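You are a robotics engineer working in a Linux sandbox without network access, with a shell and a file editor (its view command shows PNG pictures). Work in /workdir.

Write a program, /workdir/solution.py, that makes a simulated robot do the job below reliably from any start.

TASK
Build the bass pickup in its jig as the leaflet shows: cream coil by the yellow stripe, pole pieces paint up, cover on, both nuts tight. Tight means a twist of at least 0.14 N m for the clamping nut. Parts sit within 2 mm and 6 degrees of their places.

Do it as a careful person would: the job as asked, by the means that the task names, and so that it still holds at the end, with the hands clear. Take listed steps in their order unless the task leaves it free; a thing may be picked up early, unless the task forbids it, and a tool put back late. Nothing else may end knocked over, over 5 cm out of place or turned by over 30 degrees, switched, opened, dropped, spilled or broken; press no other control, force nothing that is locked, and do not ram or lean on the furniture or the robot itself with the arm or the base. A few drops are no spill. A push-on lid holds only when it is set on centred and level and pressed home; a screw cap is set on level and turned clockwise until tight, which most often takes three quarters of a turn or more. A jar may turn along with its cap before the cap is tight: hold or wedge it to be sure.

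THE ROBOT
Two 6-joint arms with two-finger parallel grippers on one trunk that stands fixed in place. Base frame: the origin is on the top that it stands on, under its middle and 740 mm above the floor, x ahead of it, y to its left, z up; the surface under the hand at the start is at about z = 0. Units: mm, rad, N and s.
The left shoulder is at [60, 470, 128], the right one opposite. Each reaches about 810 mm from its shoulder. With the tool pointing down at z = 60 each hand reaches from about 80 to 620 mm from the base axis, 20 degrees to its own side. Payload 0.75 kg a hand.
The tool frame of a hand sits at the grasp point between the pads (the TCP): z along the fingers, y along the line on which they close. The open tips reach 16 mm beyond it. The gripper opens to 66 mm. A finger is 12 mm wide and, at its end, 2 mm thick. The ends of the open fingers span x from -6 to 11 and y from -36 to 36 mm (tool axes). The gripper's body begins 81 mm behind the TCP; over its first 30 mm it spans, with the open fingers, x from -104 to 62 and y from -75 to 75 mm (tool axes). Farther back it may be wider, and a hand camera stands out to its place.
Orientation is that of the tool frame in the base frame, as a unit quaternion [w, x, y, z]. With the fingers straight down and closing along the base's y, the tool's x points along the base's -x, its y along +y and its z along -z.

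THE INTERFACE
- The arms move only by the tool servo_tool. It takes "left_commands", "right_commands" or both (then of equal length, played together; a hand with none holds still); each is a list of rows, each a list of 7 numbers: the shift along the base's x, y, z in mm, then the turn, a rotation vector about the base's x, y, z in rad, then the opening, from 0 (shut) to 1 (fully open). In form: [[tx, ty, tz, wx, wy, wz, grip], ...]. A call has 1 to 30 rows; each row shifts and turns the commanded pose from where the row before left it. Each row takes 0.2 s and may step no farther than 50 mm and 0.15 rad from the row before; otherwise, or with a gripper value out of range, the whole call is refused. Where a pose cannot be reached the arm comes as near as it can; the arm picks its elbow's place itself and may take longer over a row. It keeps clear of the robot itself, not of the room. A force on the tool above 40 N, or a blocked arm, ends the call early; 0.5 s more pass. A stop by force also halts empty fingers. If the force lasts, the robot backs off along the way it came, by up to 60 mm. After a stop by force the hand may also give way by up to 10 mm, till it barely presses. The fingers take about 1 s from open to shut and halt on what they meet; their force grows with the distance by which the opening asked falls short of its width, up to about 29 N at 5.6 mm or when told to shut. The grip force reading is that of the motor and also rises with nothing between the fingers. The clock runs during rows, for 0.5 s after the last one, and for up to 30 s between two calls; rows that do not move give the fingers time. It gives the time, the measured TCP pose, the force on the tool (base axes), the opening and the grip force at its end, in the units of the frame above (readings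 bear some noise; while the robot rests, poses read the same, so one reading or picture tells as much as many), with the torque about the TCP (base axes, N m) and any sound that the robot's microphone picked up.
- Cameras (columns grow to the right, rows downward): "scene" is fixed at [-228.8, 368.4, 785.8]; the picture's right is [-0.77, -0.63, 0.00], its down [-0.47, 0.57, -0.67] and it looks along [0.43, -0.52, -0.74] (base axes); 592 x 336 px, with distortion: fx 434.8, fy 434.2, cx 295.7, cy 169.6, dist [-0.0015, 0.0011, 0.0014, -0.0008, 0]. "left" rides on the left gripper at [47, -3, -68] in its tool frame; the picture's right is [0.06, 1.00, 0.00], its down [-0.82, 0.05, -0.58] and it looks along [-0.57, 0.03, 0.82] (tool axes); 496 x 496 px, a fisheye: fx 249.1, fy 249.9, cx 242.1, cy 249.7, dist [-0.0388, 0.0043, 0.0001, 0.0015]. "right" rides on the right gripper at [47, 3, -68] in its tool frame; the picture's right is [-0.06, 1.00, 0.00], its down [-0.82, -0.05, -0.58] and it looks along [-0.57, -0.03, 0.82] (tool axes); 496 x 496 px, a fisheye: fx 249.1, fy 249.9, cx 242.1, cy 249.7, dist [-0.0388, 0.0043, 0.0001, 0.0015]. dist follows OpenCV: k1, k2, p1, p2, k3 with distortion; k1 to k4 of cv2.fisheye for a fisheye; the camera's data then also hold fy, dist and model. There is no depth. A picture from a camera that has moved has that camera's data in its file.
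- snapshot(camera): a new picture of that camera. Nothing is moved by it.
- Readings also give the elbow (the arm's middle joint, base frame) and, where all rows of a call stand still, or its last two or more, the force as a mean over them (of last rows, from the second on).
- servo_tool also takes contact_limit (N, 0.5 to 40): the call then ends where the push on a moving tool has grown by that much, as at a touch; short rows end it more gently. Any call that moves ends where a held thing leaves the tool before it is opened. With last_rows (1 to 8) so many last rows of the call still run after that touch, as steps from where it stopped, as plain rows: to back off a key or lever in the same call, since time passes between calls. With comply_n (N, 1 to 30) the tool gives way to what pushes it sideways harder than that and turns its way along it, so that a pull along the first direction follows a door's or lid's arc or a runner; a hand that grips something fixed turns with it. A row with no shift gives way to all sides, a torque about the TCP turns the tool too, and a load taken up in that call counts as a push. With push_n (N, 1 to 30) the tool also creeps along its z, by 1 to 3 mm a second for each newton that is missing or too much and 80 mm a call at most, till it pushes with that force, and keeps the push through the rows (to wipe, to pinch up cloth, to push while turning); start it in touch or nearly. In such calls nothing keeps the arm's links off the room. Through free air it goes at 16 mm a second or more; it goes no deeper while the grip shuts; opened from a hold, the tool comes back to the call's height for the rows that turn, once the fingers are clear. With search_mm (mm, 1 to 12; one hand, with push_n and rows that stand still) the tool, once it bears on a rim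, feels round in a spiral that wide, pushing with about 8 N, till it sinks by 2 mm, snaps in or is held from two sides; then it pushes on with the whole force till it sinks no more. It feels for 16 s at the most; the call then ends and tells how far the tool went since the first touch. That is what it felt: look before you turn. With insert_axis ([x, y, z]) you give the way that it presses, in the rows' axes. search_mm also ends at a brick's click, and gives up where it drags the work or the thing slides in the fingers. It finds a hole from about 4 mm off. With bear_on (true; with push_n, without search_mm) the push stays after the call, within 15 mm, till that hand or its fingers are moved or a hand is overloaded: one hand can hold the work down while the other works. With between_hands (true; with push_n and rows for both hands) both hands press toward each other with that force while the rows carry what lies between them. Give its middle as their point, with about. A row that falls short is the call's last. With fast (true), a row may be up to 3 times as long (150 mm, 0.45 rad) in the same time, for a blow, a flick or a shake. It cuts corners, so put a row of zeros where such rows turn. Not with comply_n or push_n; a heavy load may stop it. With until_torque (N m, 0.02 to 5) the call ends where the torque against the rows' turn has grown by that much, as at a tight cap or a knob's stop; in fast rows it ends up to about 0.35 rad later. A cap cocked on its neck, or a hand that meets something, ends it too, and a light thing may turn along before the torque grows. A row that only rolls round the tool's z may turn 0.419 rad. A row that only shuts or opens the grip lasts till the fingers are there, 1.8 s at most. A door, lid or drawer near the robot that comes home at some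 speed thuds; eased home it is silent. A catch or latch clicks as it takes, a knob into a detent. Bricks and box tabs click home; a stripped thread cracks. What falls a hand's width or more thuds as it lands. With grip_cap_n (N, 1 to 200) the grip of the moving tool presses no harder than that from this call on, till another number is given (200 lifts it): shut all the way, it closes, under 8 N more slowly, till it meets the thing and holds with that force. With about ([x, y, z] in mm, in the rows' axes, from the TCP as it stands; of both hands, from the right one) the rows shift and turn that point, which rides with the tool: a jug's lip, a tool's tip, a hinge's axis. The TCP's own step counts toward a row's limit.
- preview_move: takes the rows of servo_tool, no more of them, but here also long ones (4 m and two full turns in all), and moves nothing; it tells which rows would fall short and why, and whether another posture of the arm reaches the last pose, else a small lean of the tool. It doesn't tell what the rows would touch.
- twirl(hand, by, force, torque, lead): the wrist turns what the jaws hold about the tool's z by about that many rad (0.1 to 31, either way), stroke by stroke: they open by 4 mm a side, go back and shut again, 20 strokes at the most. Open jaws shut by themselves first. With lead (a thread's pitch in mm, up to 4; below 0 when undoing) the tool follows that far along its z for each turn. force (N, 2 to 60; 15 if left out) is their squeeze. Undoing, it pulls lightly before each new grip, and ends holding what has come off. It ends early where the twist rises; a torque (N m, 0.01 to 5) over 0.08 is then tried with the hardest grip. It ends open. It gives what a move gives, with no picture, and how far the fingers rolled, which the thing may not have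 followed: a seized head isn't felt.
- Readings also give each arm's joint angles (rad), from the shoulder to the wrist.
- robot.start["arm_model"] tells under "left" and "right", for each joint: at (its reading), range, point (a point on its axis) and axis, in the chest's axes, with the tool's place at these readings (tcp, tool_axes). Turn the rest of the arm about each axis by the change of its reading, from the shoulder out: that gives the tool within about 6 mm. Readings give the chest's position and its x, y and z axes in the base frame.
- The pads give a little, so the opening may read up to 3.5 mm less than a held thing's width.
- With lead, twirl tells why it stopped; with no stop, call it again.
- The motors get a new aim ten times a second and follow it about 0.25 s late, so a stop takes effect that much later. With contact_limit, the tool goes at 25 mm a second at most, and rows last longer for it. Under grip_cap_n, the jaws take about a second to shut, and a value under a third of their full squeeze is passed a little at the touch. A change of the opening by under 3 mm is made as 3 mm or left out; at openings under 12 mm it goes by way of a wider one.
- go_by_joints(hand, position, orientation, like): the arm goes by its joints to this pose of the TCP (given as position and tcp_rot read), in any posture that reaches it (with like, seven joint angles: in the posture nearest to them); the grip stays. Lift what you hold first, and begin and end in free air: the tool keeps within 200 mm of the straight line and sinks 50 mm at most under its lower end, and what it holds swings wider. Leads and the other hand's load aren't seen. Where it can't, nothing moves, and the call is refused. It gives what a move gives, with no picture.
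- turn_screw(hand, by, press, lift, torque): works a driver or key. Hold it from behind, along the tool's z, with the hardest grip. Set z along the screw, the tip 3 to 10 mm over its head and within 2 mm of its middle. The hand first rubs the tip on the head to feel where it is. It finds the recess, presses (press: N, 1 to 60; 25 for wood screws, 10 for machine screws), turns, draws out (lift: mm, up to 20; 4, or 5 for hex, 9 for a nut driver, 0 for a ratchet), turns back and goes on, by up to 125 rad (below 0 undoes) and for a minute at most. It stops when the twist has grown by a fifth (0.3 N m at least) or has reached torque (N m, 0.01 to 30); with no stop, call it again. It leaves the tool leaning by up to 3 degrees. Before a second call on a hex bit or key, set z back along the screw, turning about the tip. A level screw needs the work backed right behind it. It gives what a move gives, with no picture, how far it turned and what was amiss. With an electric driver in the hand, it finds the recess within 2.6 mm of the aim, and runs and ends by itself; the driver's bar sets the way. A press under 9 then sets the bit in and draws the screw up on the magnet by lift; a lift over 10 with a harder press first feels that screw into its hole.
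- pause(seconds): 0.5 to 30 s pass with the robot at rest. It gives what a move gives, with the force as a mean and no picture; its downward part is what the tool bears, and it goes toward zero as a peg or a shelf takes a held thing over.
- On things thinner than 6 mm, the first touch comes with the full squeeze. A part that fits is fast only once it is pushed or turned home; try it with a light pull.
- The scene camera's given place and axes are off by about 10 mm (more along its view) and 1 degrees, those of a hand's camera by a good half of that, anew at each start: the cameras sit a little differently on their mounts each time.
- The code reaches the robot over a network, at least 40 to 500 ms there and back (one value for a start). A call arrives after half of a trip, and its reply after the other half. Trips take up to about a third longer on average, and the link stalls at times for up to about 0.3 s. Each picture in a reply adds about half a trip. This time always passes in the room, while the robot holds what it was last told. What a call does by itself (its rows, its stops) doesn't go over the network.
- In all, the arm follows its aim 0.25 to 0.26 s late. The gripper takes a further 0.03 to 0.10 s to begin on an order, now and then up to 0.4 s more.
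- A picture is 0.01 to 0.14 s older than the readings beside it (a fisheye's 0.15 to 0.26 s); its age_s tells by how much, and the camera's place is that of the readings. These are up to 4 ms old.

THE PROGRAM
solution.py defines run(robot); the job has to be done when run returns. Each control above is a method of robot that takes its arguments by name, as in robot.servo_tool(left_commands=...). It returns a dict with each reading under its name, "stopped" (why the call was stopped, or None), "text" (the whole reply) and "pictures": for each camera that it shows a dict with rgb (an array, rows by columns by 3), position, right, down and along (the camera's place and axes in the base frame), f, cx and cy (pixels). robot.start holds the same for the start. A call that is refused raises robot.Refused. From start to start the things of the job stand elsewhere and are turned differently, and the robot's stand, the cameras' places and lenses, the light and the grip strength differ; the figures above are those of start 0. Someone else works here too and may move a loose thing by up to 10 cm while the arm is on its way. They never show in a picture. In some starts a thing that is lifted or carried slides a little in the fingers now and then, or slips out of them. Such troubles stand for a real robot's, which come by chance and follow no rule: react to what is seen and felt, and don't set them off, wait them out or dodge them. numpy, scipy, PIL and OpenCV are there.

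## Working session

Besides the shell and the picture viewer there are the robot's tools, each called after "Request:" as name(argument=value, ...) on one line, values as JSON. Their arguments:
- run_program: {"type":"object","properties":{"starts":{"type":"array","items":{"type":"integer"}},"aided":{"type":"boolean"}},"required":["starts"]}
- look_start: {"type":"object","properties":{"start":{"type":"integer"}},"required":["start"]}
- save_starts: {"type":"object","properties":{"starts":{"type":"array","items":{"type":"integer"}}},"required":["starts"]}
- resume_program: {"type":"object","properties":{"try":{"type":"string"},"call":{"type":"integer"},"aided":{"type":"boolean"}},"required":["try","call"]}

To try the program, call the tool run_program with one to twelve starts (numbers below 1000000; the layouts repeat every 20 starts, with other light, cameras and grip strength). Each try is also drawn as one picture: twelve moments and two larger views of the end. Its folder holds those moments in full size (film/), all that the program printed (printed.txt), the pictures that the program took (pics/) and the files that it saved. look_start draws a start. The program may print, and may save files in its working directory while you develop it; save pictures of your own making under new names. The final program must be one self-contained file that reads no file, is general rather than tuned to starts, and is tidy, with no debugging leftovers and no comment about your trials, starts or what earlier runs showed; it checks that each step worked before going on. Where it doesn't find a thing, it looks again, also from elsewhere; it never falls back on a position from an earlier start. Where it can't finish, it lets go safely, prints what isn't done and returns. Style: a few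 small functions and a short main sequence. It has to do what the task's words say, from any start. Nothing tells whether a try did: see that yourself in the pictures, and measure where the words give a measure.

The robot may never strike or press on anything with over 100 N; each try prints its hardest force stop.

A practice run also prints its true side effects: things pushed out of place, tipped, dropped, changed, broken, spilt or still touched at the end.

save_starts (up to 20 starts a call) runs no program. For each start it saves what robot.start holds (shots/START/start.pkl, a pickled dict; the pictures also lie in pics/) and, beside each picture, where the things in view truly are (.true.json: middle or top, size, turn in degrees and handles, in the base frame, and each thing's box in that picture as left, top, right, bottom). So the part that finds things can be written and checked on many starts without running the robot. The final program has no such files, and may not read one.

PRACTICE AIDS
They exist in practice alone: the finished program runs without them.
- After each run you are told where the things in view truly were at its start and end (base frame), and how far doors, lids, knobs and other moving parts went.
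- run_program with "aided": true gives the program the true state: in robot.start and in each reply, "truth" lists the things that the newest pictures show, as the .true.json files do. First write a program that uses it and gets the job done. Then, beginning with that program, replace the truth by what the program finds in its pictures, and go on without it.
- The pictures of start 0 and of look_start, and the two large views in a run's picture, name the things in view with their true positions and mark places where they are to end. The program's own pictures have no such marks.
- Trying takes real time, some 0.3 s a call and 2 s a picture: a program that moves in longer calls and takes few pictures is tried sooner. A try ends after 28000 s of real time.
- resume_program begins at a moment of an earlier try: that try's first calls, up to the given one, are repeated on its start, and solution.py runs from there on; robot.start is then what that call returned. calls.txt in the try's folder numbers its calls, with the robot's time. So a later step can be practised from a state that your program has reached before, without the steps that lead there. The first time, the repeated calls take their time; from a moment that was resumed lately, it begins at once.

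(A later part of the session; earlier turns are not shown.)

```bash
cd /workdir && cat src/c_shapes.py src/d_vision.py
```

```text
# -------------------------------------------------------------------- shapes

BOTH = (-1, 1)
BLOCK_TOP, STUD_TOP, STUD_Y = 28.0, 45.0, 63.0
PLATE_TOP, COIL_X, COIL_TOP, HOLE_YS = 2.0, 16.5, 12.0, (-28.5, -9.5, 9.5, 28.5)
POLE_LENGTH, NUT_LENGTH, RACK_FLOOR = 20.0, 30.0, 4.0


class Shape:
    """A thing's edges, for fitting it to pictures, and the boxes and drums that it fills."""

    def __init__(self):
        self.points, self.tangents = np.zeros((0, 3)), np.zeros((0, 3))
        self.boxes, self.drums, self.outlined = [], [], []

    def add(self, points, tangents):
        self.points, self.tangents = np.vstack([self.points, points]), np.vstack([self.tangents, tangents])

    def line(self, a, b, count):
        self.add(np.linspace(a, b, count + 2)[1:-1], np.tile(unit(np.subtract(b, a)), (count, 1)))

    def ring(self, x, y, z, radius, count=14):
        way = circle(count)
        self.add([x, y, z] + radius * way, np.cross(Z, way))

    def outline(self, x0, x1, y0, y1, z):
        for y in (y0, y1):
            self.line((x0, y, z), (x1, y, z), int((x1 - x0) / 4) + 2)
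        for x in (x0, x1):
            self.line((x, y0, z), (x, y1, z), int((y1 - y0) / 4) + 2)

    def block(self, half_x, half_y, top):
        self.outline(-half_x, half_x, -half_y, half_y, top)
        self.boxes.append(np.array([[-half_x, -half_y, 0], [half_x, half_y, top]]))

    def drum(self, radius, bottom, top, count=20):
        self.ring(0, 0, top, radius, count)
        self.ring(0, 0, bottom, radius, count)
        self.drums.append((radius, bottom, top))
        self.outlined.append((radius, bottom, top))

    def edges(self, eye):
        """Edge points and their directions, with the drums' outlines as seen from the eye."""
        points, tangents = [self.points], [self.tangents]
        for radius, bottom, top in self.outlined:
            spread = np.arccos(min(radius / (np.hypot(*eye[:2]) + 1e-9), 1))
            for angle in np.arctan2(eye[1], eye[0]) + spread * np.array(BOTH):
                side = radius * np.cos(angle), radius * np.sin(angle)
                points.append(np.linspace([*side, bottom], [*side, top], 9)[1:-1])
                tangents.append(np.tile(Z, (7, 1)))
        return np.vstack(points), np.vstack(tangents)

    def hides(self, eye, points, margin=-0.15):
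        """Which points the thing hides from the eye."""
        ray = points - eye + 1e-9
        hidden = np.zeros(len(points), bool)
        for low, high in self.boxes:
            a, b = (low - margin - eye) / ray, (high + margin - eye) / ray
            enter, leave = np.minimum(a, b).max(1), np.maximum(a, b).min(1)
            hidden |= (enter < leave) & (enter < 1) & (leave > 0)
        for radius, bottom, top in self.drums:
            square, half = (ray[:, :2] ** 2).sum(1), ray[:, :2] @ eye[:2]
            root = np.sqrt(np.maximum(half ** 2 - square * (eye[:2] @ eye[:2] - (radius + margin) ** 2), 0))
            a, b = (bottom - margin - eye[2]) / ray[:, 2], (top + margin - eye[2]) / ray[:, 2]
            enter = np.maximum((-half - root) / square, np.minimum(a, b))
            leave = np.minimum((-half + root) / square, np.maximum(a, b))
            hidden |= (enter < leave) & (enter < 1) & (leave > 0)
        return hidden

    def distance(self, points):
        """How far points lie outside the thing."""
        gaps = [np.abs(points - (low + high) / 2) - (high - low) / 2 for low, high in self.boxes]
        gaps += [np.c_[np.hypot(points[:, 0], points[:, 1]) - radius, np.abs(points[:, 2] - (low + top) / 2) - (top - low) / 2]
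                 for radius, low, top in self.drums]
        return np.min([np.linalg.norm(np.maximum(gap, 0), axis=1) + np.minimum(gap.max(1), 0) for gap in gaps], 0)

    def solids(self):
        """The corner points of each convex piece."""
        return [np.array(list(itertools.product(*box.T))) for box in self.boxes] + [
            np.vstack([radius * circle(16) + z * Z for z in ends]) for radius, *ends in self.drums]

    def corners(self):
        return np.vstack(self.solids())

    def size(self):
        return np.ptp(self.corners, axis=0)


def circle(count):
    angles = np.arange(count) * 2 * np.pi / count
    return np.c_[np.cos(angles), np.sin(angles), np.zeros(count)]


def make_shapes():
    """All shapes stand on z = 0 with their length along y; poles and nuts have their axis along z."""
    shapes = {name: Shape() for name in ("jig", "rack", "stand", "plate", "coil", "cover", "pole", "nut")}
    jig, rack, stand, plate, coil, cover, pole, nut = shapes.values()
    jig.block(48.8, 93.6, 15.5)
    jig.block(18.8, 77.5, BLOCK_TOP)
    jig.outline(-47.0, -36.7, -40, 40, 17.4)
    rack.block(35.9, 67.4, 12.2)
    stand.block(18, 50, 14)
    plate.block(28.4, 73, PLATE_TOP)
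    coil.block(9.1, 46, COIL_TOP)
    cover.block(28.6, 50.1, 19.1)
    cover.boxes.append(np.array([[-11.1, -73.2, 0], [11.1, 73.2, 2]]))
    for y in HOLE_YS:
        coil.ring(0, y, COIL_TOP, 4.65)
    for end in BOTH:
        plate.ring(0, end * STUD_Y, PLATE_TOP, 2.8)
        coil.ring(0, end * 40, COIL_TOP, 1.95, 8)
        cover.ring(0, end * STUD_Y, 2, 2.76)
        cover.line((-11.1, end * 73.2, 2), (11.1, end * 73.2, 2), 8)
        for side in BOTH:
            jig.ring(side * 39.9, end * 84.7, 17.8, 3.35, 10)
            plate.ring(side * COIL_X, end * 40, 8.6, 1.4, 6)
            cover.line((side * 11.1, end * 50.1, 2), (side * 11.1, end * 73.2, 2), 8)
            for y in (9.5, 28.5):
                cover.ring(side * COIL_X, end * y, 19.1, 5.1)
            for y in (15, 45):
                rack.ring(side * 16, end * y, 12.2, 5.34, 10)
    pole.drums.append((4.5, 0, 9.6))
    pole.drum(4.55, 9.6, POLE_LENGTH, 28)
    nut.drum(5.0, 0, 20, 12)
    nut.drum(11.0, 20, NUT_LENGTH, 28)
    return shapes


SHAPES = make_shapes()


def finger_edges(width):
    """The sharp edges of both fingers, in the tool frame."""
    fingers = Shape()
    for side in BOTH:
        near, far, far_root, outer, outer_root = (np.array([[7.76, 0, 16], [-1.43, -0.1, 15.9], [-23.5, 6.1, -45.2], [
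            8.49, 1.4, 16], [17.9, 22.5, -31.4]]) + width / 2 * Y) * [1, side, 1]
        fingers.line(near, far, 8)
        fingers.line(far, far_root, 24)
        fingers.line(outer, outer_root, 24)
    return fingers


def finger_slices(width, side, count):
    """The corners of one finger's cross-sections from its tip to its root, in the tool frame."""
    depths, far, near, inner, outer = np.array([[-72, -30, 26, 9, 45], [-44, -23.5, 26, 6.1, 31], [
        -36.7, -20.5, 19, 5.3, 25], [16, -1.5, 8.5, 0, 1.8]]).T
    return np.array([[(np.interp(z, depths, x), side * (width / 2 + np.interp(z, depths, y)), z)
                      for x in (far, near) for y in (inner, outer)] for z in np.linspace(16, -72, count)])


@functools.cache
def gripper_points(width):
    """Points that outline the gripper and the wrist, in the tool frame."""
    fingers = [finger_slices(width, side, 19).reshape(-1, 3) for side in BOTH]
    body = [(x, y, z) for x in np.linspace(-104, 62, 7) for y in np.linspace(-75, 75, 5) for z in (-81, -111)]
    camera = [(x, y, -62) for x in (40, 62) for y in (-18, 18)]
    return np.vstack(fingers + [body, camera] + [50 * circle(8) - depth * Z for depth in (160, 220)])


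def robot_bodies(arms):
    """The camera mast and the arms' feet, as (shape, pose)."""
    foot, tube, base = Shape(), Shape(), Shape()
    foot.drums, tube.drums = [(50, 0, 44), (40, 44, 90)], [(26, 0, 600)]
    base.drums, base.boxes = [(104, 0, 22), (58, 0, 190)], [np.array([[-190, -50, 0], [0, 50, 60]])]
    return [(foot, np.eye(4)), (tube, shift(z=70) @ turn(Y, -16))] + [(base, shift(*arm.points[0, :2])) for arm in arms]


# -------------------------------------------------------------------- vision


def camera_pose(picture):
    return axes_pose([picture["right"], picture["down"], picture["along"]], picture["position"])


class View:
    """A hand camera's picture, with the posture in which it was taken."""

    def __init__(self, arm, picture):
        self.arm, self.q, self.width = arm, arm.q, arm.width
        self.focal, self.centre = np.array([picture["f"], picture["fy"]]), np.array([picture["cx"], picture["cy"]])
        self.lens = np.r_[picture["dist"][::-1], 1]
        self.image = cv2.GaussianBlur(picture["rgb"].astype(np.float32), (0, 0), 0.7)
        self.rim = cv2.circle(np.zeros(self.image.shape[:2], np.uint8), self.centre.astype(int).tolist(), 265, 1, -1) > 0
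        self.update()

    def update(self):
        """Place the camera by the arm's present calibration and mask out the fingers."""
        self.tool = self.arm.true_pose(self.q)
        self.camera = self.tool @ self.arm.mount()
        pieces = [piece for side in BOTH for slices in [finger_slices(self.width, side, 13)]
                  for piece in np.concatenate([slices[1:], slices[:-1]], 1)]
        fingers = self.silhouette(pieces, inv(self.arm.mount()))
        self.usable = self.rim & (cv2.dilate(fingers.astype(np.uint8), np.ones((5, 5), np.uint8)) == 0)

    def project(self, points):
        across = np.hypot(points[..., 0], points[..., 1]) + 1e-9
        angle = np.arctan2(across, points[..., 2])
        return points[..., :2] * (angle * np.polyval(self.lens, angle ** 2) / across)[..., None] * self.focal + self.centre

    def ground(self, pixels, z):
        """Where the pixels' rays meet the level z."""
        flat = (pixels - self.centre) / self.focal
        bent = angle = np.linalg.norm(flat, axis=-1) + 1e-9
        for _ in range(6):
            angle = bent / np.polyval(self.lens, angle ** 2)
        rays = np.c_[flat * (np.sin(angle) / bent)[:, None], np.cos(angle)] @ self.camera[:3, :3].T
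        return self.camera[:3, 3] + rays * ((z - self.camera[2, 3]) / np.minimum(rays[:, 2], -1e-3))[:, None]

    def sample(self, pixels, image=None):
        pixels = np.asarray(pixels, np.float32).reshape(len(pixels), -1, 2)
        image = self.image if image is None else image.astype(np.float32)
        return cv2.remap(image, pixels[..., 0], pixels[..., 1], cv2.INTER_LINEAR)

    def silhouette(self, solids, T):
        mask = np.zeros(self.rim.shape, np.uint8)
        for corners in solids:
            cv2.fillConvexPoly(mask, cv2.convexHull(np.int32(self.project(apply(T, corners)) * 8)), 1, shift=3)
        return mask > 0

    def tints(self):
        """Log red and blue over green, and log brightness, each against the mat's."""
        light = np.log(self.image + 8)
        tints = np.dstack([light[..., 0] - light[..., 1], light[..., 2] - light[..., 1], light.mean(2)])
        green = self.usable & (tints[..., 0] < -0.08) & (tints[..., 1] < -0.1)
        return np.moveaxis(tints - np.median(tints[green if green.any() else self.rim], 0), 2, 0)

    def match(self, shape, T, reach, others):
        """For each visible edge point, the nearest strong edge across it within reach (pixels)."""
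        eye = inv(T)[:3, 3]
        points, tangents = shape.edges(eye)
        pixels = self.project(apply(T, points))
        shown = ~shape.hides(eye, points) & (self.sample(pixels, self.usable)[:, 0] > 0.99)
        for other, place in others:
            shown &= ~other.hides(inv(place)[:3, 3], apply(inv(place) @ T, points), 0.7)
        if shown.sum() < 10:
            return None
        points, pixels = points[shown], pixels[shown]
        along = unit(self.project(apply(T, points + 0.1 * tangents[shown])) - pixels)
        across, steps = along[:, ::-1] * [-1, 1], np.arange(-reach - 1, reach + 1.1, 0.5)
        line = pixels[:, None] + steps[:, None] * across[:, None]
        profile = sum(self.sample(line + offset * along[:, None]) for offset in (-0.8, 0, 0.8)) / 3
        slope = np.linalg.norm(profile[:, 2:] - profile[:, :-2], axis=-1)
        before, middle, after, steps = slope[:, :-2], slope[:, 1:-1], slope[:, 2:], steps[2:-2]
        merit = ((middle >= after) & (middle > before)) * np.minimum(middle, 25) * np.exp(-(steps / reach) ** 2)
        best = np.arange(len(points)), merit.argmax(1)
        bend = np.minimum(before[best] - 2 * middle[best] + after[best], -1e-6)
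        offset = steps[best[1]] + 0.5 * np.clip(0.5 * (before[best] - after[best]) / bend, -1, 1)
        return points, pixels + offset[:, None] * across, across, np.clip((middle[best] - 2) / 8, 0, 1) * (merit[best] > 0)

    def fit(self, shape, start, play, reaches=(8, 5, 3, 2, 2), others=()):
        """Fit a shape's pose in the camera frame to the picture's edges.

        play is how far (mm, rad; in the shape's frame) it may be from start. others hide it."""
        T, prior = start, np.diag(1 / np.square(play))
        for reach in reaches:
            found = self.match(shape, T, reach, others)
            if found is None:
                return Fit(start, np.float64(0), 0, np.diag(np.square(play)))
            points, pixels, across, strength = found
            for power in (1, 1, 2):
                seen = apply(T, points)
                error = ((self.project(seen) - pixels) * across).sum(1)
                slope = ((self.project(seen[:, None] + 1e-3 * T[:3, :3].T) - pixels[:, None]) * across[:, None]).sum(2)
                slope = (slope - error[:, None]) / 1e-3
                J = np.c_[slope, np.cross(points, slope)]
                weight = strength / (1 + (4 * error / reach) ** 2) ** power
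                H = J.T @ (J * weight[:, None]) + prior
                T = T @ motion(-np.linalg.solve(H, J.T @ (weight * error) + prior @ between(np.eye(4), inv(start) @ T)))
        good = (strength > 0.2) & (np.abs(error) < 0.8)
        return Fit(T, good.mean(), good.sum(), np.linalg.inv(H))


Fit = collections.namedtuple("Fit", "pose score count spread")
```

```bash
cd /workdir && cat src/e_finding.py src/f_bench.py
```

```text
# ------------------------------------------------- finding things, calibrating

KINDS = {"cream": "coil", "black": "coil", "red": "pole", "blue": "pole"}
REST_HEIGHT = {"jig": 0, "rack": 0, "plate": 14, "coil": 0, "cover": 0}
FREE = [15, 15, 15, 0.1, 0.1, 0.2]
ON_TABLE = [8, 8, 0.8, 0.005, 0.005, 0.2]
ERROR_SIZES = np.r_[np.radians([1, 0.7, 0.7, 2, 2, 1.5, 0.15]), 7, 7, 7, np.radians([0.7] * 3)]

Sight = collections.namedtuple("Sight", "view name fit")


class Thing:
    def __init__(self, kind, place):
        self.kind, self.pose, self.name = kind, place, KINDS.get(kind, kind)
        self.shape, self.done = SHAPES[self.name], False

    @property
    def middle(self):
        return apply(self.pose, self.shape.size * Z / 2)

    @property
    def top(self):
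        return apply(self.pose, self.shape.corners)[:, 2].max()

    @property
    def upright(self):
        return self.pose[2, 2] > 0.9

    def covers(self, point, margin):
        """Whether a point lies over or under the thing."""
        return self.shape.distance(apply(inv(self.pose), [[*point[:2], self.pose[2, 3] + 1]]))[0] < margin


def blobs(mask, least):
    """The pixels (column, row) of each connected patch."""
    count, labels, stats, _ = cv2.connectedComponentsWithStats(mask.astype(np.uint8))
    return [np.argwhere(labels == label)[:, ::-1] for label in range(1, count) if stats[label, 4] >= least]


def colour_masks(view):
    red, blue, light = view.tints()
    masks = {"any": np.hypot(red, blue) > 0.17, "teal": (blue > 0.1) & (blue < 0.35) & (red < -0.05),
             "red": (red > 0.58) & (blue > -0.15), "blue": (blue > 0.34) & (red < 0.15), "nut": (blue < -0.22) & (red > 0.15)}
    return {name: mask & view.usable for name, mask in masks.items()}


def sight_fingers(view):
    """Where the fingers are in the camera frame, which shows how the camera is mounted."""
    shape, usable, view.usable = finger_edges(view.width), view.usable, view.rim
    grey = view.image.mean(2)
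    strength = cv2.GaussianBlur(np.minimum(np.hypot(*np.gradient(grey)), 10) * (cv2.erode(grey, np.ones((5, 5))) < 70), (0, 0), 1.5)
    start = inv(view.arm.nominal_mount)
    offsets = np.array(list(itertools.product(np.arange(-16, 16.1, 1.6), repeat=3)))
    merit = view.sample(view.project(apply(start, shape.points[::2]) + offsets[:, None]), strength).sum(1)
    fits = [view.fit(shape, shift(*offset) @ start, [8, 8, 8, 0.015, 0.015, 0.015]) for offset in offsets[np.argsort(-merit)[:30]]]
    view.usable = usable
    return Sight(view, "fingers", max(fits, key=lambda fit: fit.count))


def sight_flat(view, name, mask, play):
    """Fits of a flat-lying shape to those patches of the mask that have about its size."""
    shape, z, sights = SHAPES[name], REST_HEIGHT[name], []
    size = shape.size
    for pixels in blobs(mask, 120):
        middle, sides, angle = cv2.minAreaRect(np.float32(view.ground(pixels, z + size[2] * 0.6)[:, :2]))
        if not (0.75 < max(sides) / size[1] < 1.3 and -10 < min(sides) - size[0] < 10 + size[2]):
            continue
        start = inv(view.camera) @ shift(*middle, z) @ turn(Z, angle + 90 * (sides[0] > sides[1]))
        fit = max((view.fit(shape, start @ turn(Z, spin) @ shift(x, y), play, (10, 6, 4, 2, 2))
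                   for spin in ((0, 180) if name == "jig" else (0,)) for x, y in ((0, 0), (5, 0), (-5, 0), (0, 8), (0, -8))),
                  key=lambda fit: fit.count)
        if fit.score > 0.72 and fit.count > 0.55 * len(shape.points):
            sights.append(Sight(view, name, fit))
    return sights


def calibrate(arms, jig, sights):
    """Fit both arms' errors and the jig's place to all sights. The jig stays put, and all else lies level."""
    weights = []
    for _, name, fit in sights:
        noise = {"fingers": [0.02] * 3 + [1e-4] * 3, "jig": [0.3] * 3 + [1e-3] * 3}.get(name, [99, 99, 0.4, 1e-3, 1e-3, 9])
        weights.append(np.linalg.cholesky(np.linalg.inv(fit.spread + np.diag(np.square(noise)))).T)

    def misses(x):
        errors, result = dict(zip(arms, x[3:].reshape(-1, 13) * ERROR_SIZES)), [x[3:]]
        cameras = {view: view.arm.true_pose(view.q, errors[view.arm]) @ view.arm.mount(errors[view.arm])
                   for view in {sight.view for sight in sights}}
        for (view, name, fit), weight in zip(sights, weights):
            seen = (view.arm.mount(errors[view.arm]) if name == "fingers" else cameras[view]) @ fit.pose
            known = (np.eye(4) if name == "fingers" else shift(*x[:2]) @ turn(Z, x[2]) if name == "jig"
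                     else levelled(seen, REST_HEIGHT[name]))
            result.append(weight @ between(np.eye(4), inv(seen) @ known))
        return np.concatenate(result)

    start = np.concatenate([jig.pose[:2, 3], [heading(jig.pose[:3, 0])]] + [arm.errors / ERROR_SIZES for arm in arms])
    x = least_squares(misses, start, loss="soft_l1", f_scale=2, ftol=1e-4, max_nfev=25).x
    jig.pose = shift(*x[:2]) @ turn(Z, x[2])
    for arm, errors in zip(arms, x[3:].reshape(-1, 13)):
        arm.errors = errors * ERROR_SIZES
    return misses(x)


COLOURED = {"pole": (SHAPES["pole"].solids()[1:], 15 * Z), "nut": (SHAPES["nut"].solids(), 18 * Z)}


def lying(name, angle):
    """A pole or a nut on its side, with its middle over the origin and its top end toward the angle."""
    radius, _, length = SHAPES[name].drums[-1]
    return shift(z=radius) @ turn(Z, angle) @ turn(Y, 90) @ shift(z=-length / 2)


def attitudes(name):
    """The ways in which a pole or a nut can rest, and on what."""
    rests = [np.eye(4), shift(z=SHAPES[name].drums[-1][2]) @ turn(X, 180)] + [lying(name, angle) for angle in range(0, 360, 20)]
    return [(rest, []) for rest in rests] + [(shift(z=RACK_FLOOR), ["rack"])] * (name == "pole")


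def overlap(view, mask, name, place):
    """How well a pole's paint or a nut at this place agrees with a colour mask; None if it is out of sight."""
    outlines = [view.project(apply(inv(view.camera) @ place, corners)) for corners in COLOURED[name][0]]
    low, high = np.int32(np.vstack(outlines).min(0)) - 4, np.int32(np.vstack(outlines).max(0)) + 6
    window = np.s_[low[1]:high[1], low[0]:high[0]]
    if low.min() < 0 or high.max() > len(mask) or (high - low).max() < 16:
        return None
    drawn = np.zeros(mask[window].shape, np.uint8)
    for outline in outlines:
        cv2.fillConvexPoly(drawn, cv2.convexHull(np.int32((outline - low) * 8)), 1, shift=3)
    if view.usable[window][drawn > 0].mean() < 0.8:
        return None
    return (mask[window] & (drawn > 0)).sum() / (mask[window] | (drawn > 0) & view.usable[window]).sum()


def spot_small(views, masks, kind, ground, flat):
    """The poles of one colour, or the nuts, whose places agree with all views."""
    name, found = KINDS.get(kind, kind), []
    centre = COLOURED[name][1]
    patches = [(view, pixels) for view in views for pixels in blobs(masks[view][kind], 12 if name == "pole" else 60)]
    for view, pixels in sorted(patches, key=lambda patch: -len(patch[1])):
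        pixel = pixels.mean(0)[None]
        spot = view.ground(pixel, 12)[0]
        area = len(pixels) * np.sum((spot - view.camera[:3, 3]) ** 2) / view.focal.prod()
        if area > {"pole": 260, "nut": 900}[name] or ground.room(spot[None])[0] < 2 or any(
                np.linalg.norm(view.ground(pixel, known[2])[0] - known) < 14 for known in (apply(T, centre) for T in found)):
            continue
        choices = [(0, None)]
        for rest, support in attitudes(name):
            middle = view.ground(pixel, apply(rest, centre)[2])[0]
            if [thing.name for thing in flat if thing.covers(middle, 1)] == support:
                place = shift(*(middle - apply(rest, centre))) @ rest
                scores = [overlap(other, masks[other][kind], name, place) for other in views]
                scores = sorted((score for score in scores if score is not None), reverse=True)
                count = max(2, round(0.6 * len(scores)))
                choices.append((sum(scores[:count]) / count, place))
        score, place = max(choices, key=lambda choice: choice[0])
        if score > 0.45 and all(np.linalg.norm(apply(place, centre) - apply(T, centre)) > 2.4 * SHAPES[name].drums[-1][0] for T in found):
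            found.append(place)
    return [Thing(kind, place) for place in found]


def spot_flat(views, masks):
    """The rack, the baseplate, the coils and the cover, each from the view that shows it best."""
    things = []
    sights = [sight for view in views for name in ("rack", "plate", "cover", "coil")
              for sight in sight_flat(view, name, masks[view]["any"], [8, 8, 2, 0.02, 0.02, 0.2])]
    for view, name, fit in sorted(sights, key=lambda sight: np.linalg.norm(sight.fit.pose[:3, 3]) / sight.fit.score ** 4):
        fit, kind = view.fit(SHAPES[name], fit.pose, ON_TABLE, (2,)), name
        if name == "coil":
            face = view.project(apply(fit.pose, [(0, y, COIL_TOP) for y in (-19, 0, 19)]))
            kind = "cream" if np.median(view.sample(face, view.tints()[2])) > 0.25 else "black"
        thing = Thing(kind, levelled(view.camera @ fit.pose, REST_HEIGHT[name]))
        if not any(other.covers(thing.middle, 5) for other in things):
            things.append(thing)
    return things


class Ground:
    """A map of what stands ahead of the robot and is too big to be a part: the leaflet and the mat's rim."""

    CELL, CORNER, SIZE = 4.0, np.array([180, -700]), (150, 350)

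    def __init__(self):
        self.cells = np.c_[np.argwhere(np.ones(self.SIZE)) * self.CELL + self.CORNER, np.zeros(np.prod(self.SIZE))]
        self.open, self.distance = self.cells[:, 0] < 200, np.full(self.SIZE, 999.0)

    def add(self, views, masks, things):
        for view in views:
            seen = apply(inv(view.camera), self.cells)
            bare = cv2.morphologyEx(np.uint8(view.usable & ~masks[view]["any"] & (view.tints()[2] > -0.8)),
                                    cv2.MORPH_OPEN, np.ones((7, 7), np.uint8))
            shown = view.sample(view.project(seen).reshape(*self.SIZE, 2), bare).ravel() > 0.9
            self.open |= shown & (np.linalg.norm(seen, axis=1) < 600)
        for thing in things:
            self.open |= thing.shape.distance(apply(inv(thing.pose), self.cells + thing.pose[2, 3] * Z)) < 14
        taken = cv2.morphologyEx(np.uint8(~self.open).reshape(self.SIZE), cv2.MORPH_OPEN,
                                 cv2.getStructuringElement(cv2.MORPH_ELLIPSE, (15, 15)))
        labels = cv2.connectedComponents(taken)[1]
        taken &= np.isin(labels, labels[-1])
        self.distance = self.CELL * (cv2.distanceTransform(1 - taken, cv2.DIST_L2, 5) - cv2.distanceTransform(taken, cv2.DIST_L2, 5))

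    def room(self, points):
        """How far points lie from those things, which lean back as the leaflet does."""
        feet = points[:, :2] - 0.45 * points[:, 2:] * [1, 0]
        index = np.int32(np.round((feet - self.CORNER) / self.CELL))
        inside = np.clip(index, 0, np.subtract(self.SIZE, 1))
        return self.distance[inside[:, 0], inside[:, 1]] + self.CELL * np.maximum(-index[:, 0], 0)


# ------------------------------------------------------- the bench as a whole

SURVEY = [(200, 380, 190, 0), (160, 230, 190, -100), (170, 230, 190, 170), (190, 230, 190, 0), (190, 60, 190, 0)]
FAR_SURVEY = [(330, 130, 170, 20), (350, 300, 170, -20)]
JIG_VIEWS = [(30, 110, 0, 0), (60, 110, -90, 0), (20, 110, -45, 15), (20, 110, 80, -15), (30, 120, 20, -20)]


class Bench:
    """Both arms and what is known of the things on the table."""

    def __init__(self, robot):
        self.robot, self.arms = robot, [Arm(robot, hand) for hand in ("left", "right")]
        self.bodies, self.ground, self.things, self.jig = robot_bodies(self.arms), Ground(), [], None

    def look(self, arm):
        return View(arm, self.robot.snapshot(camera=arm.hand)["pictures"][arm.hand])

    def margins(self, T, width, things=()):
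        """The gripper's distance at T from the table and each obstacle, in units of the least that feels safe."""
        points = gripper_points(width)
        safe, points = 2 + 0.1 * (16 - points[:, 2]), apply(T, points)
        near = [(thing.shape, thing.pose) for thing in things if np.linalg.norm(thing.pose[:3, 3] - T[:3, 3]) < 300]
        gaps = [points[:, 2], self.ground.room(points)] + [shape.distance(apply(inv(place), points))
                                                           for shape, place in self.bodies + near]
        return (np.array(gaps) / safe).min(1)

    def lowest(self, arm, T):
        """The height of the lowest point of the gripper and its load."""
        load = [] if arm.held is None else [apply(arm.load, arm.held.shape.corners)]
        return apply(T, np.vstack([gripper_points(arm.opening)] + load))[:, 2].min()

    def above(self, arm, T, extra=0):
        """T, raised till the gripper and its load pass over everything on the table."""
        floor = max([STUD_TOP] + [thing.top for thing in self.things if thing is not arm.held]) + 14 + extra
        return shift(z=max(floor - self.lowest(arm, T), 0)) @ T

    def routes(self, arm, goal):
        """Ways to the goal posture as lists of postures: up, across and down, the low and direct ones first."""
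        for extra in (0, 25, 60):
            over = [arm.solve(self.above(arm, arm.true_pose(q), extra), q) for q in (arm.q, goal)]
            if any(q is None for q in over):
                continue
            yield [*over, goal]
            for x, y in ((220, 220), (260, 300)):
                hub = [arm.solve(pose(T[:3, :3], (x, arm.side * y, T[2, 3])), q) for q in over for T in [arm.true_pose(q)]]
                if all(q is not None for q in hub):
                    yield [over[0], *hub, over[1], goal]

    def travel(self, arm, T):
        """Take the tool, and what it holds, to T by a way that keeps clear of everything."""
        goal, best = arm.posture(T), (0.3, None)
        for route in self.routes(arm, goal) if goal is not None else ():
            legs = [arm.line(a, b) for a, b in zip([arm.q] + route, route)]
            if any(leg is None for leg in legs):
                continue
            across = [arm.true_pose(q) for leg in legs[1:-1] for q in leg][:-1]
            room = min([min(self.margins(P, arm.opening)[1:].min(), 4 - (self.above(arm, P) - P)[2, 3] / 2) for P in across], default=4)
            best = max(best, (room, legs), key=lambda option: option[0])
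            if room > 2:
                break
        if best[1] is None:
            raise Trouble("no clear way leads to a pose")
        for leg in best[1]:
            if np.abs(leg[-1] - arm.q).max() > 0.012 and arm.follow(leg, rest=1):
                raise Trouble("the arm met something on its way")

    def park(self, arm):
        self.travel(arm, shift(230, arm.side * 400, 220) @ DOWN)

    def use(self, arm):
        """Get the other arm out of this one's way."""
        other = self.arms[1 - self.arms.index(arm)]
        if other.side * other.tool[1, 3] < 380 or other.tool[2, 3] < 190:
            self.park(other)

    def views(self, arm, poses):
        """Pictures from as many of the tool poses as can be reached safely."""
        self.use(arm)
        views = []
        for T in poses:
            if self.margins(T, arm.opening, self.things).min() > 1.5 and arm.posture(T) is not None:
                self.travel(arm, T)
                arm.send([], rest=3)
                views.append(self.look(arm))
        return views

    def survey(self, arm, stations, twist=0):
        return self.views(arm, [shift(x, arm.side * y, z) @ turn(Z, arm.side * angle + twist) @ DOWN for x, y, z, angle in stations])

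    def take_stock(self, views):
        """Replace what is known of the loose things with what these views show."""
        masks = {view: colour_masks(view) for view in views}
        fixed = [self.jig] + [thing for thing in self.things if thing.done]
        flat = [thing for thing in spot_flat(views, masks) if not self.jig.covers(thing.middle, 0)]
        self.ground.add(views, masks, fixed + flat)
        self.things = fixed + flat + [thing for kind in ("red", "blue", "nut")
                                      for thing in spot_small(views, masks, kind, self.ground, [self.jig] + flat)]

    def explore(self):
        """Find the jig, calibrate both arms on it and take stock of the parts."""
        for arm in self.arms:
            arm.anchor()
            arm.follow(arm.line(arm.q, arm.posture(shift(230, *arm.tool[1:3, 3]) @ DOWN)))
        views, sights = [], []
        for arm in self.arms:
            own = self.survey(arm, SURVEY)
            sights.append(max((sight_fingers(view) for view in own[-3:]), key=lambda sight: sight.fit.count))
            arm.errors[7:] = between(np.eye(4), inv(arm.nominal_mount @ sights[-1].fit.pose))
            for twist in (None, 40, -40):
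                own += [] if twist is None else self.survey(arm, SURVEY, twist)
                seen = self.sight_jig(own)
                if seen:
                    break
            else:
                raise Trouble("the jig is nowhere to be seen")
            best = max(seen, key=lambda sight: sight.fit.count)
            self.jig = Thing("jig", levelled(best.view.camera @ best.fit.pose, 0))
            x, y = self.jig.pose[:2, 3]
            close = self.views(arm, [shift(x, y + arm.side * side, z) @ turn(Z, arm.side * angle) @ turn(Y, -lean) @ DOWN
                                     for side, z, angle, lean in JIG_VIEWS])
            sights += seen + self.sight_jig(close)
            views += own + close
        calibrate(self.arms, self.jig, sights)
        for view in views:
            view.update()
        self.ground.add(views, {view: colour_masks(view) for view in views}, [self.jig])
        views += [view for arm in self.arms[::-1] for view in self.survey(arm, FAR_SURVEY)]
        for view in views:
            mask = colour_masks(view)["any"]
            sights += [Sight(view, name, view.fit(SHAPES[name], sight.fit.pose, FREE, (2,))) for name in ("rack", "plate", "cover")
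                       for sight in sight_flat(view, name, mask, [8, 8, 3, 0.02, 0.02, 0.2]) if sight.fit.score > 0.82]
        calibrate(self.arms, self.jig, sights)
        for view in views:
            view.update()
        self.take_stock(views)

    @staticmethod
    def sight_jig(views):
        for view in views:
            view.update()
        return [sight for view in views for sight in sight_flat(view, "jig", colour_masks(view)["teal"], FREE)]
```

```bash
cd /workdir && cat src/g_plans.py src/h_handling.py harness.py solution.py show.py
```

```text
# ------------------------------------------------------------- choosing grips

ROUND = ("pole", "nut")
GRIP_WIDTH = {"plate": 57, "cover": 57, "coil": 18, "pole": 9, "nut": 22}
GRIP_OPENING = {"plate": 66, "cover": 66, "coil": 34, "pole": 22, "nut": 38}
LET_GO = 7
TIP_HEIGHT = {"plate": -4, "cover": 7, "coil": 3}
# For each angle between the tool and a round thing's axis: the height of the grip and how far the tips go past it.
ROUND_GRIPS = {"pole": {0: (17, 3.5), 10: (17, 3), 20: (17, 2.5), 30: (17, 2), 40: (10, 0.3), 90: (11, 3), 135: (11, 0.3)},
               "nut": {0: (25, 3), 15: (25, 2), 45: (25, 4), 90: (25, 6), 135: (22, 4)}}

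Move = collections.namedtuple("Move", "cost arm grip source target")


def grips(name, angles):
    """Tool poses in a thing's frame at these angles to its axis, each with a cost for leaning."""
    if name not in ROUND:
        return [((lean / 10) ** 2, shift(z=TIP_HEIGHT[name] + abs(lean) / 12) @ turn(X, lean) @ turn(Z, 90) @ DOWN @ shift(-3, 0, -16))
                for lean in (0, 15, -15, 30, -30)]
    return [((angle / 10) ** 2 * (angle < 35), shift(z=height) @ turn(Y, -angle) @ turn(Z, flip) @ DOWN
             @ shift(-3 * (name == "pole" or angle > 0), 0, depth - 16))
            for angle, (height, depth) in ROUND_GRIPS[name].items() if angles[0] <= angle <= angles[1] for flip in (0, 180)[:1 + (angle > 0)]]


def spun(thing, place, angles):
    """A thing's pose turned about the vertical through its middle."""
    middle = apply(place, thing.shape.size * Z / 2)
    return [shift(*middle) @ turn(Z, angle) @ shift(*-middle) @ place for angle in angles]


def alike(thing, place):
    """The poses that can't be told from this one."""
    if thing.name not in ROUND:
        return spun(thing, place, (0, 180))
    return spun(thing, place, range(0, 360, 15)) if abs(place[2, 2]) > 0.9 else [place]


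def easiest(bench, arm, thing, places, grip, opening):
    """Of these places of a thing, the one at which the grip is least awkward, with its cost."""
    others, best = [other for other in bench.things if other is not thing], (np.inf, None)
    reaches = [np.linalg.norm(apply(place @ grip, -200 * Z)[:2] - arm.points[0, :2]) for place in places]
    for place, reach in zip(places, reaches):
        far = (max(reach - 490, 0) / 20) ** 2 + (max(230 - reach, 0) / 20) ** 2
        if reach > 600 or far > best[0]:
            continue
        margins = bench.margins(place @ grip, opening, others)
        cost = far + np.sum(np.maximum(3 - margins[1:], 0) ** 2) + (1 + (place @ grip)[0, 0]) / 10
        q = arm.posture(place @ grip) if margins[0] > 0 and margins[1:].min() > 0.4 and cost < best[0] else None
        if q is not None:
            cost += np.sum(np.square([max(0.6 - q[4], 0) * 6, max(abs(q[5]) - 2.5, 0) * 3, q[5] / 4]))
            best = min(best, (cost, place), key=lambda option: option[0])
    return best


def best_move(bench, thing, sources, targets, angles, arms):
    """The least awkward way to take a thing at one of the sources and put it at one of the targets."""
    best = Move(np.inf, *[None] * 4)
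    for cost, grip in sorted(grips(thing.name, angles), key=lambda option: option[0]):
        for arm in arms if cost < best.cost else ():
            taking, source = easiest(bench, arm, thing, sources, grip, GRIP_OPENING[thing.name])
            if cost + taking < best.cost:
                putting, target = easiest(bench, arm, thing, targets, grip, GRIP_WIDTH[thing.name] + LET_GO)
                best = min(best, Move(cost + taking + putting, arm, grip, source, target), key=lambda move: move.cost)
    return best


# -------------------------------------------------------- taking and putting

# How far a thing's pose may be off (mm, rad; in its own frame) where it rests, in the fingers, and once built in.
RESTING = {"flat": [6, 6, 0.8, 0.005, 0.005, 0.1], "standing": [4, 4, 0.6, 0.004, 0.004, 0.001], "lying": [0.8, 4, 4, 0.15, 0.01, 0.001]}
IN_HAND = {"flat": [0.3, 4, 4, 0.1, 0.003, 0.004], "pole": [3, 0.03, 0.05, 0.002, 0.004, 0.001], "nut": [3, 0.03, 0.5, 0.002, 0.02, 0.001]}
JIG_PLAY, BUILT_IN = [5, 5, 3, 0.004, 0.004, 0.03], [1, 1, 0.1, 0.002, 0.002, 0.02]


def refit(bench, view, thing, start, play, reaches=(8, 5, 3, 2, 2)):
    """Fit a thing near start, in the base frame, minding what else stands in the view."""
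    to_camera, held = inv(view.camera), view.arm.held
    if held is not None:
        held.pose = view.tool @ view.arm.load
    others = [(other.shape, to_camera @ other.pose) for other in bench.things
              if other is not thing and np.linalg.norm(other.middle - thing.middle) < 130]
    fit = view.fit(thing.shape, to_camera @ start, play, reaches, others)
    return fit._replace(pose=view.camera @ fit.pose)


def move(arm, T, rest=2):
    """Go straight to a pose close by."""
    goal = arm.solve(T, arm.q)
    path = None if goal is None else arm.line(arm.q, goal)
    why = "a pose is out of reach" if path is None else arm.follow(path, rest)
    if why:
        raise Trouble(why)


def set_jaws(arm, opening):
    arm.opening = opening
    arm.send([], rest=1)
    arm.send([], rest=2)


def track(bench, arm, thing):
    """Make sure that a loose thing still is where it was, and correct its pose."""
    view = bench.look(arm)
    play = RESTING["flat" if thing.name not in ROUND else "standing" if abs(thing.pose[2, 2]) > 0.9 else "lying"]
    fit = max((refit(bench, view, thing, shift(x, y) @ thing.pose, play) for x, y in ((0, 0), (4, 0), (-4, 0), (0, 4), (0, -4))),
              key=lambda fit: fit.count)
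    log("track", thing.kind, fit, thing.pose)
    there = fit.score > 0.6 and fit.count > 0.3 * len(thing.shape.points)
    if there and thing.name in ROUND:
        there = (overlap(view, colour_masks(view)[thing.kind], thing.name, fit.pose) or 0) > 0.4
    if not there:
        raise Trouble(f"the {thing.name} is no longer where it was")
    thing.pose = fit.pose


def take(bench, thing, plan):
    """Grip a loose thing as planned."""
    arm, thing.pose = plan.arm, plan.source
    bench.use(arm)
    arm.opening = GRIP_OPENING[thing.name]
    bench.travel(arm, bench.above(arm, thing.pose @ plan.grip))
    arm.send([], rest=2)
    track(bench, arm, thing)
    tips = apply(thing.pose @ plan.grip, finger_slices(arm.opening, 1, 2)[0])[:, 2].min()
    arm.settle(shift(z=thing.top + 4 - tips) @ thing.pose @ plan.grip, within=1, tries=3)
    track(bench, arm, thing)
    if arm.settle(thing.pose @ plan.grip, within=0.5, tries=4) > 2.5:
        raise Trouble(f"the fingers did not get down round the {thing.name}")
    set_jaws(arm, 0)
    if abs(arm.width + 1 - GRIP_WIDTH[thing.name]) > 2:
        raise Trouble(f"the fingers missed the {thing.name}")
    arm.held, arm.load = thing, squared(inv(arm.tool) @ thing.pose, inv(plan.grip))
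    arm.taken = arm.load


def squared(load, planned):
    """A pose in the tool frame, centred and lined up as the pads do it."""
    step = between(planned, load) * [1, 0, 1, 0, 1, 0]
    return shift(*step[:3]) @ pose(motion(step)[:3, :3] @ planned[:3, :3], planned[:3, 3])


def check_load(bench, view):
    """Measure how the thing lies in the fingers."""
    arm, usable = view.arm, view.usable
    thing = arm.held
    if arm.width < GRIP_WIDTH[thing.name] - 4:
        raise Trouble(f"the {thing.name} slipped out of the fingers")
    view.usable = view.rim if thing.name == "pole" else usable
    start, play = inv(arm.mount()) @ arm.taken, IN_HAND.get(thing.name, IN_HAND["flat"])
    fit = view.fit(thing.shape, start, play)
    view.usable = usable
    log("load", thing.kind, fit, start)
    if fit.score < 0.45:
        raise Trouble(f"the {thing.name} has shifted in the fingers")
    arm.load = arm.mount() @ fit.pose


def let_go(bench, arm):
    """Open the fingers a little and rise clear."""
    if arm.held is not None:
        arm.held.pose = arm.tool @ arm.load
    arm.held = None
    set_jaws(arm, min(max(arm.width + 1 + LET_GO, 16), FULL_OPENING))
    move(arm, bench.above(arm, arm.tool), rest=4)


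def lower(arm, T, floor):
    """Sink toward T in short steps, till the tool is at most floor above it or is held up. Gives its height over T."""
    aim = height = (arm.tool - T)[2, 3]
    while aim > floor and height - aim < 3.5:
        aim = max(aim - 5.5, floor)
        move(arm, shift(z=aim) @ T, rest=3)
        height = (arm.tool - T)[2, 3]
        log("  lower", round(aim, 1), (arm.tool - T)[:3, 3])
    return height


def feel_for_hole(arm):
    arm.read(arm.robot.servo_tool(**{arm.hand + "_commands": [[0.0] * 7] * 2}, push_n=6, search_mm=3, insert_axis=[0, 0, -1]))
    arm.anchor()


# ------------------------------------------------------------------ building

Step = collections.namedtuple("Step", "kind seat base entry")


def make_steps():
    """The leaflet's steps: the part, its seat in the jig, what carries it, and how high above its seat it first meets that."""
    deck = BLOCK_TOP + PLATE_TOP
    sides = {"cream": -COIL_X, "black": COIL_X}
    return ([Step("plate", shift(z=BLOCK_TOP), ["jig"], STUD_TOP - BLOCK_TOP)]
            + [Step(coil, shift(x, 0, deck), ["plate"], 7) for coil, x in sides.items()]
            + [Step(paint, shift(sides[coil], y, deck), [coil], COIL_TOP) for paint, coil in (("blue", "black"), ("red", "cream"))
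               for y in HOLE_YS]
            + [Step("cover", shift(z=deck), ["jig", "cream", "black"], STUD_TOP - deck)]
            + [Step("nut", shift(0, end * STUD_Y, deck + 2), ["jig"], STUD_TOP - deck - 2) for end in BOTH])


def sight_seat(bench, view, step):
    """How the seat, as this view shows it, lies off the place where it is expected."""
    fit = refit(bench, view, bench.jig, bench.jig.pose, JIG_PLAY)
    log("jig", "", fit, bench.jig.pose)
    if fit.count < 25 or fit.score < 0.55:
        raise Trouble("the jig can't be made out")
    drift, offsets = fit.pose @ inv(bench.jig.pose), []
    for thing in bench.things:
        if thing is bench.jig and "jig" in step.base:
            offsets.append(between(thing.pose @ step.seat, drift @ thing.pose @ step.seat))
        elif thing.done and thing.kind in step.base:
            fit = refit(bench, view, thing, drift @ thing.pose, BUILT_IN, (4, 3, 2, 2))
            log("base", thing.kind, fit, drift @ thing.pose)
            carried = (fit.pose if fit.score > 0.55 and fit.count > 25 else drift @ thing.pose) @ inv(thing.pose)
            offsets.append(between(bench.jig.pose @ step.seat, carried @ bench.jig.pose @ step.seat))
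    return np.mean(offsets, 0)


def aim(bench, arm, step, target):
    """Bring the held part right over its seat. Gives the tool pose at which it is seated."""
    wide, offsets = GRIP_WIDTH[arm.held.name] > 30, []
    for side in (55, -55) if wide else (0,):
        T = bench.above(arm, target @ shift(side) @ inv(arm.load))
        if side == 0 or arm.posture(T) is not None and bench.margins(T, arm.width).min() > 1:
            bench.travel(arm, T)
            arm.send([], rest=2)
            view = bench.look(arm)
            check_load(bench, view)
            offsets.append(sight_seat(bench, view, step))
    if not offsets:
        raise Trouble("the jig can't be looked at")
    seat = displaced(target, np.mean(offsets, 0))
    bench.travel(arm, bench.above(arm, seat @ inv(arm.load)))
    arm.settle(shift(z=step.entry + 4) @ seat @ inv(arm.load), within=0.6, tries=2)
    view = bench.look(arm)
    check_load(bench, view)
    seat = seat if wide else displaced(target, sight_seat(bench, view, step))
    log("settled", arm.settle(shift(z=step.entry + 2.5) @ seat @ inv(arm.load), within=0.35, tries=4))
    return seat @ inv(arm.load)


def insert(bench, arm, step, target):
    """Lower the held part into its seat."""
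    for _ in range(3):
        T = aim(bench, arm, step, target)
        if lower(arm, T, -3) > 1.5:
            feel_for_hole(arm)
            log("felt", (arm.tool - T)[:3, 3])
        if (arm.tool - T)[2, 3] < 1.5:
            return
        move(arm, bench.above(arm, arm.tool))
    raise Trouble(f"the {arm.held.name} would not go into its seat")
import sys,time,pickle,os,copy; sys.path.insert(0,'/workdir')
import lib
from lib import *
np.set_printoptions(precision=2,suppress=True,linewidth=200)
class Proxy:
    def __init__(s,robot,n=0): s.robot=robot; s.start=robot.start; s.Refused=robot.Refused; s.n=n; s.truth=None; s.last=None
    def __getattr__(s,name):
        f=getattr(s.robot,name)
        def call(**k):
            r=f(**k); s.n+=1; s.truth=r.get('truth',s.truth)
            if r.get('stopped'): print(f'  [call {s.n}] {name} stopped:',r['stopped'][:150])
            if name=='snapshot': s.last=r
            return r
        return call
def checkpoint(b,name):
    r=b.robot; b.robot=None
    for a in b.arms: a.robot=None
    pickle.dump((b,r.n),open(f'ck_{name}.pkl','wb')); b.robot=r
    for a in b.arms: a.robot=r
    print('checkpoint',name,'call',r.n)
def restore(robot,path):
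    b,n=pickle.load(open('/workdir/runs/'+path,'rb')); b.robot=Proxy(robot,n)
    for a in b.arms: a.robot=b.robot
    for t in b.things: t.shape=SHAPES[t.name]
    return b
def describe(b): print(' '.join(f"{t.kind}{'' if t.upright else '~'}{t.middle[:2].round().astype(int).tolist()}".replace(' ','') for t in b.things))
LOG=[]
def keep(b,arm,tag):
    r=b.robot.snapshot(camera=arm.hand); pic=r['pictures'][arm.hand]
    LOG.append(dict(tag=tag,hand=arm.hand,q=arm.q.copy(),width=arm.width,pic=pic,truth=r.get('truth'),errors=arm.errors.copy(),
        grip=arm.load,taken=getattr(arm,'taken',None),held=None if arm.held is None else b.things.index(arm.held),things=[(t.kind,t.pose.copy(),t.done) for t in b.things]))
    pickle.dump(LOG.pop(),open('log.pkl','ab')); keep.n+=1; log(f'[pic {keep.n-1} call {b.robot.n}]'); return View(arm,pic)
keep.n=0
def relive(b,e):
    a=b.arms[e['hand']=='right']; a.q=e['q']; a.width=e['width']; a.errors=e['errors']; a.load=e['grip']; a.taken=e.get('taken'); b.things=[]
    for k,T,d in e['things']: b.things.append(Thing(k,T)); b.things[-1].done=d
    b.jig=b.things[0]; a.held=None if e['held'] is None else b.things[e['held']]
    return a,View(a,e['pic'])
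def six(T):
    d=between(np.eye(4),T); return np.r_[d[:3],np.degrees(d[3:])]
def spy():
    def look(b,arm): return keep(b,arm,f'{b.robot.n}')
    Bench.look=look
import sys; sys.path.insert(0,'/workdir')
from harness import *
def run(robot):
    b=Bench(Proxy(robot)); rng=np.random.default_rng(1)
    for arm in b.arms: arm.anchor(); arm.follow(arm.line(arm.q,arm.posture(shift(230,*arm.tool[1:3,3])@DOWN)))
    arm=b.arms[1]; b.use(arm); N=10
    def out(tag,E,extra=''): E=np.array(E); print(tag,'mean',E.mean(0),'sd',E.std(0),'rms lateral',np.sqrt((E[:,:2]**2).sum(1).mean()).round(2),extra)
    for T in (shift(270,10,80)@DOWN,shift(170,-70,80)@DOWN):
        b.travel(arm,T); arm.settle(T)
        lo,hi=arm.leads(arm.q); qa,qb=arm.solve(shift(z=12)@T,arm.q),arm.solve(T,arm.q); ld=np.where(np.abs(qb-qa)<.002,(lo+hi)/2,np.where(qb>qa,hi,lo)); lu=lo+hi-ld
        E=[]
        for k in range(N+1):
            arm.send([qa+lu,qa+lu]+[qa+(qb-qa)*s+ld for s in (0,.25,.5,.75,1)],rest=2); E.append((arm.tool-T)[:3,3])
        out('V1',E[1:])
        for V in (2,3,4):
            E=[]; S=[]; n=b.robot.n
            for k in range(N):
                G=shift(*rng.uniform(-2,2,2),0)@T; arm.settle(shift(z=4)@G,within=.35,tries=4); S.append((arm.tool-G)[:3,3]-[0,0,4]); A=arm.tool; lo,hi=arm.leads(arm.q)
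                if V==2:
                    d=np.eye(6)[1]*(-5/arm.chain(arm.q)[1][2,1]); P=arm.true_pose(arm.q+d); ld=(lo+hi)/2; ld[1]=hi[1]; arm.send([arm.q+d+ld],rest=3)
                elif V==3: P=shift(z=-5)@A; move(arm,P,3)
                else:
                    P=shift(z=-5)@A; q=arm.solve(P,arm.q); ld=np.where(np.abs(q-arm.q)<.001,(lo+hi)/2,np.where(q>arm.q,hi,lo)); arm.send([arm.q+.9*ld+.1*(lo+hi)/2]+[arm.q+(q-arm.q)*s+ld for s in (.33,.66,1)],rest=2)
                E.append((arm.tool-P)[:3,3])
            out(f'V{V}',E,f'settle {np.sqrt((np.array(S)[:,:2]**2).sum(1).mean()):.2f} calls {(b.robot.n-n)/N}')
import sys
from harness import *
from tools import save,grid,flip
from off import overlay
class R: start=None; Refused=Exception
def bench(path='016_start0/ck_explored.pkl'):
    b=restore(R,path)
    for a in b.arms: a.load=None
    return b
def logof(run):
    f=open(f'/workdir/runs/{run}/log.pkl','rb'); L=[]
    while f.peek(1): e=pickle.load(f); L+=e if isinstance(e,list) else [e]
    return L
if __name__=='__main__':
    L=logof(sys.argv[1]); idx=[int(i) for i in sys.argv[2].split(',')]; ims=[]
    for i in idx:
        im=flip(L[i]['pic']['rgb']); cv2.putText(im,f"{i} {L[i]['tag']}",(4,16),0,.55,(255,255,0),1,cv2.LINE_AA); ims.append(im)
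    save('s',grid(ims,min(3,len(ims))))
def crop(v,rgb,P,extra=None,r=45,sc=5):
    c=v.project(apply(inv(v.camera),[P]))[0]
    M=np.array([[-sc,0,(c[0]+r)*sc],[0,-sc,(c[1]+r)*sc]],float)
    im=cv2.warpAffine(rgb,M,(2*r*sc,2*r*sc),flags=cv2.INTER_CUBIC)
    if extra is not None and len(extra):
        for p in v.project(apply(inv(v.camera),extra)): cv2.circle(im,tuple(np.int32((M@[*p,1])*16).tolist()),22,(255,0,255),-1,cv2.LINE_AA,4)
    return im
def shown(v,shape,T):
    eye=apply(inv(T),v.camera[:3,3]); P,_=shape.edges(eye); return apply(T,P[~shape.hides(eye,P)])
def gam(im,g=.6): return (255*(im/255.)**g).astype(np.uint8)
```

```bash
cd /workdir && ls runs && cat off.py tools.py | head -80 && ls runs/016_start0 | head -20
```

```text
003_start0
004_start0
005_start0
005_start17
005_start20
006_start0
006_start7
007_start1
008_start0
008_start7
009_start0
010_start0
011_start0
012_start22
012_start23
013_start26
013_start27
013_start29
013_start30
013_start34
013_start36
013_start38
014_start0
015_start0
016_start0
017_start0
018_start0
019_start0
020_start0
021_start0
022_start0
023_start0
024_start0
025_start0
025_start22
026_start22
027_start22
028_start22
029_start22
030_start22
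import sys; sys.path.insert(0,'/workdir')
from tools import *
from lib import *
import lib,glob
np.set_printoptions(precision=2,suppress=True,linewidth=200)
RUNS=[r.split('/')[-2] for r in sorted(glob.glob('/workdir/runs/01[23]*/views.pkl'))]
class R: pass
def setup(run):
    D=views(run); r=R(); r.start=D['start']; A={h:Arm(r,h) for h in ('left','right')}; V=[]
    for e in D['log']:
        a=A[e['h']]; a.read(e['r']); V.append(View(a,e['pic'])); V[-1].tag=e['tag']
    return A,V
def all_truth(s):
    T={}
    for cam in ('scene','left','right'):
        for t in truth(s%20,cam): T[(t['name'],tuple(t['centre']))]=t
    return list(T.values())
def overlay(v,items,scale=2):
    im=cv2.resize(v.image.clip(0,255).astype(np.uint8),None,fx=scale,fy=scale,interpolation=cv2.INTER_CUBIC)
    for sh,T in items:
        eye=inv(T)[:3,3]; P,_=sh.edges(eye); P=P[~sh.hides(eye,P)]
        for p in v.project(apply(T,P)):
            if np.abs(p).max()<2000: cv2.circle(im,tuple(np.round(((p+.5)*scale-.5)*16).astype(int).tolist()),14,(255,0,255),-1,cv2.LINE_AA,4)
    return flip(im)
def calibrated(run,flat=True,verbose=False):
    A,V=setup(run); arms=list(A.values()); S=[]
    for a in arms:
        W=[v for v in V if v.arm is a]; s=max((sight_fingers(v) for v in W[:3]),key=lambda s:s.fit.count); S.append(s)
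        a.errors[7:]=between(np.eye(4),inv(s.fit.pose)@inv(a.nominal_mount))
    for v in V: v.update(); S+=sight_flat(v,'jig',colour_masks(v)['teal'],FREE)
    s=max(S[2:],key=lambda s:s.fit.count); jig=Thing('jig',levelled(s.view.camera@s.fit.pose,0))
    if verbose: print(run,'fingers',S[0].fit.score.round(2),S[1].fit.score.round(2),'jig in',[V.index(s.view) for s in S[2:]])
    m=calibrate(arms,jig,S)
    if flat:
        S=S[:2]
        for v in V:
            v.update(); f=v.fit(jig.shape,inv(v.camera)@jig.pose,FREE,(6,4,2,2))
            if f.score>.75 and f.count>120: S.append(Sight(v,'jig',f))
            M=colour_masks(v)['any']
            for n in ('rack','plate','cover','coil'):
                for s in sight_flat(v,n,M,[8,8,3,.02,.02,.2]): S.append(Sight(v,n,v.fit(SHAPES[n],s.fit.pose,FREE,(2,))))
        m=calibrate(arms,jig,S)
    for v in V: v.update()
    if verbose: print('  rms',m[26:].std().round(2),len(S),'jig',jig.pose[:2,3],heading(jig.pose[:3,0]).round(2),*[np.degrees(a.errors[:7]) for a in arms])
    return A,V,jig,S
def cached(run):
    A,V=setup(run); E,J=pickle.load(open(f'/workdir/tmp/cal_{run}.pkl','rb'))
    for h in A: A[h].errors=E[h]
    for v in V: v.update()
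    return A,V,Thing('jig',J)
import pickle, json, numpy as np, cv2
def load(s): return pickle.load(open(f'/workdir/shots/{s}/start.pkl','rb'))
def truth(s,cam='scene'): return json.load(open(f'/workdir/shots/{s}/pics/000_{cam}.true.json'))['things']
def save(name,rgb,scale=1):
    if scale!=1: rgb=cv2.resize(rgb,None,fx=scale,fy=scale,interpolation=cv2.INTER_CUBIC)
    cv2.imwrite('/workdir/tmp/'+name+'.png',rgb[...,::-1])
def log(run): return pickle.load(open(f'/workdir/runs/{run}/log.pkl','rb'))
def grid(ims,n):
    ims=list(ims)
    while len(ims)%n: ims.append(np.zeros_like(ims[0]))
    return np.vstack([np.hstack(ims[i:i+n]) for i in range(0,len(ims),n)])
def flip(im): return np.ascontiguousarray(im[::-1,::-1])
def views(run): return pickle.load(open(f'/workdir/runs/{run}/views.pkl','rb'))
calls.txt
ck_explored.pkl
film
film.png
pics
printed.txt
solution.py
```

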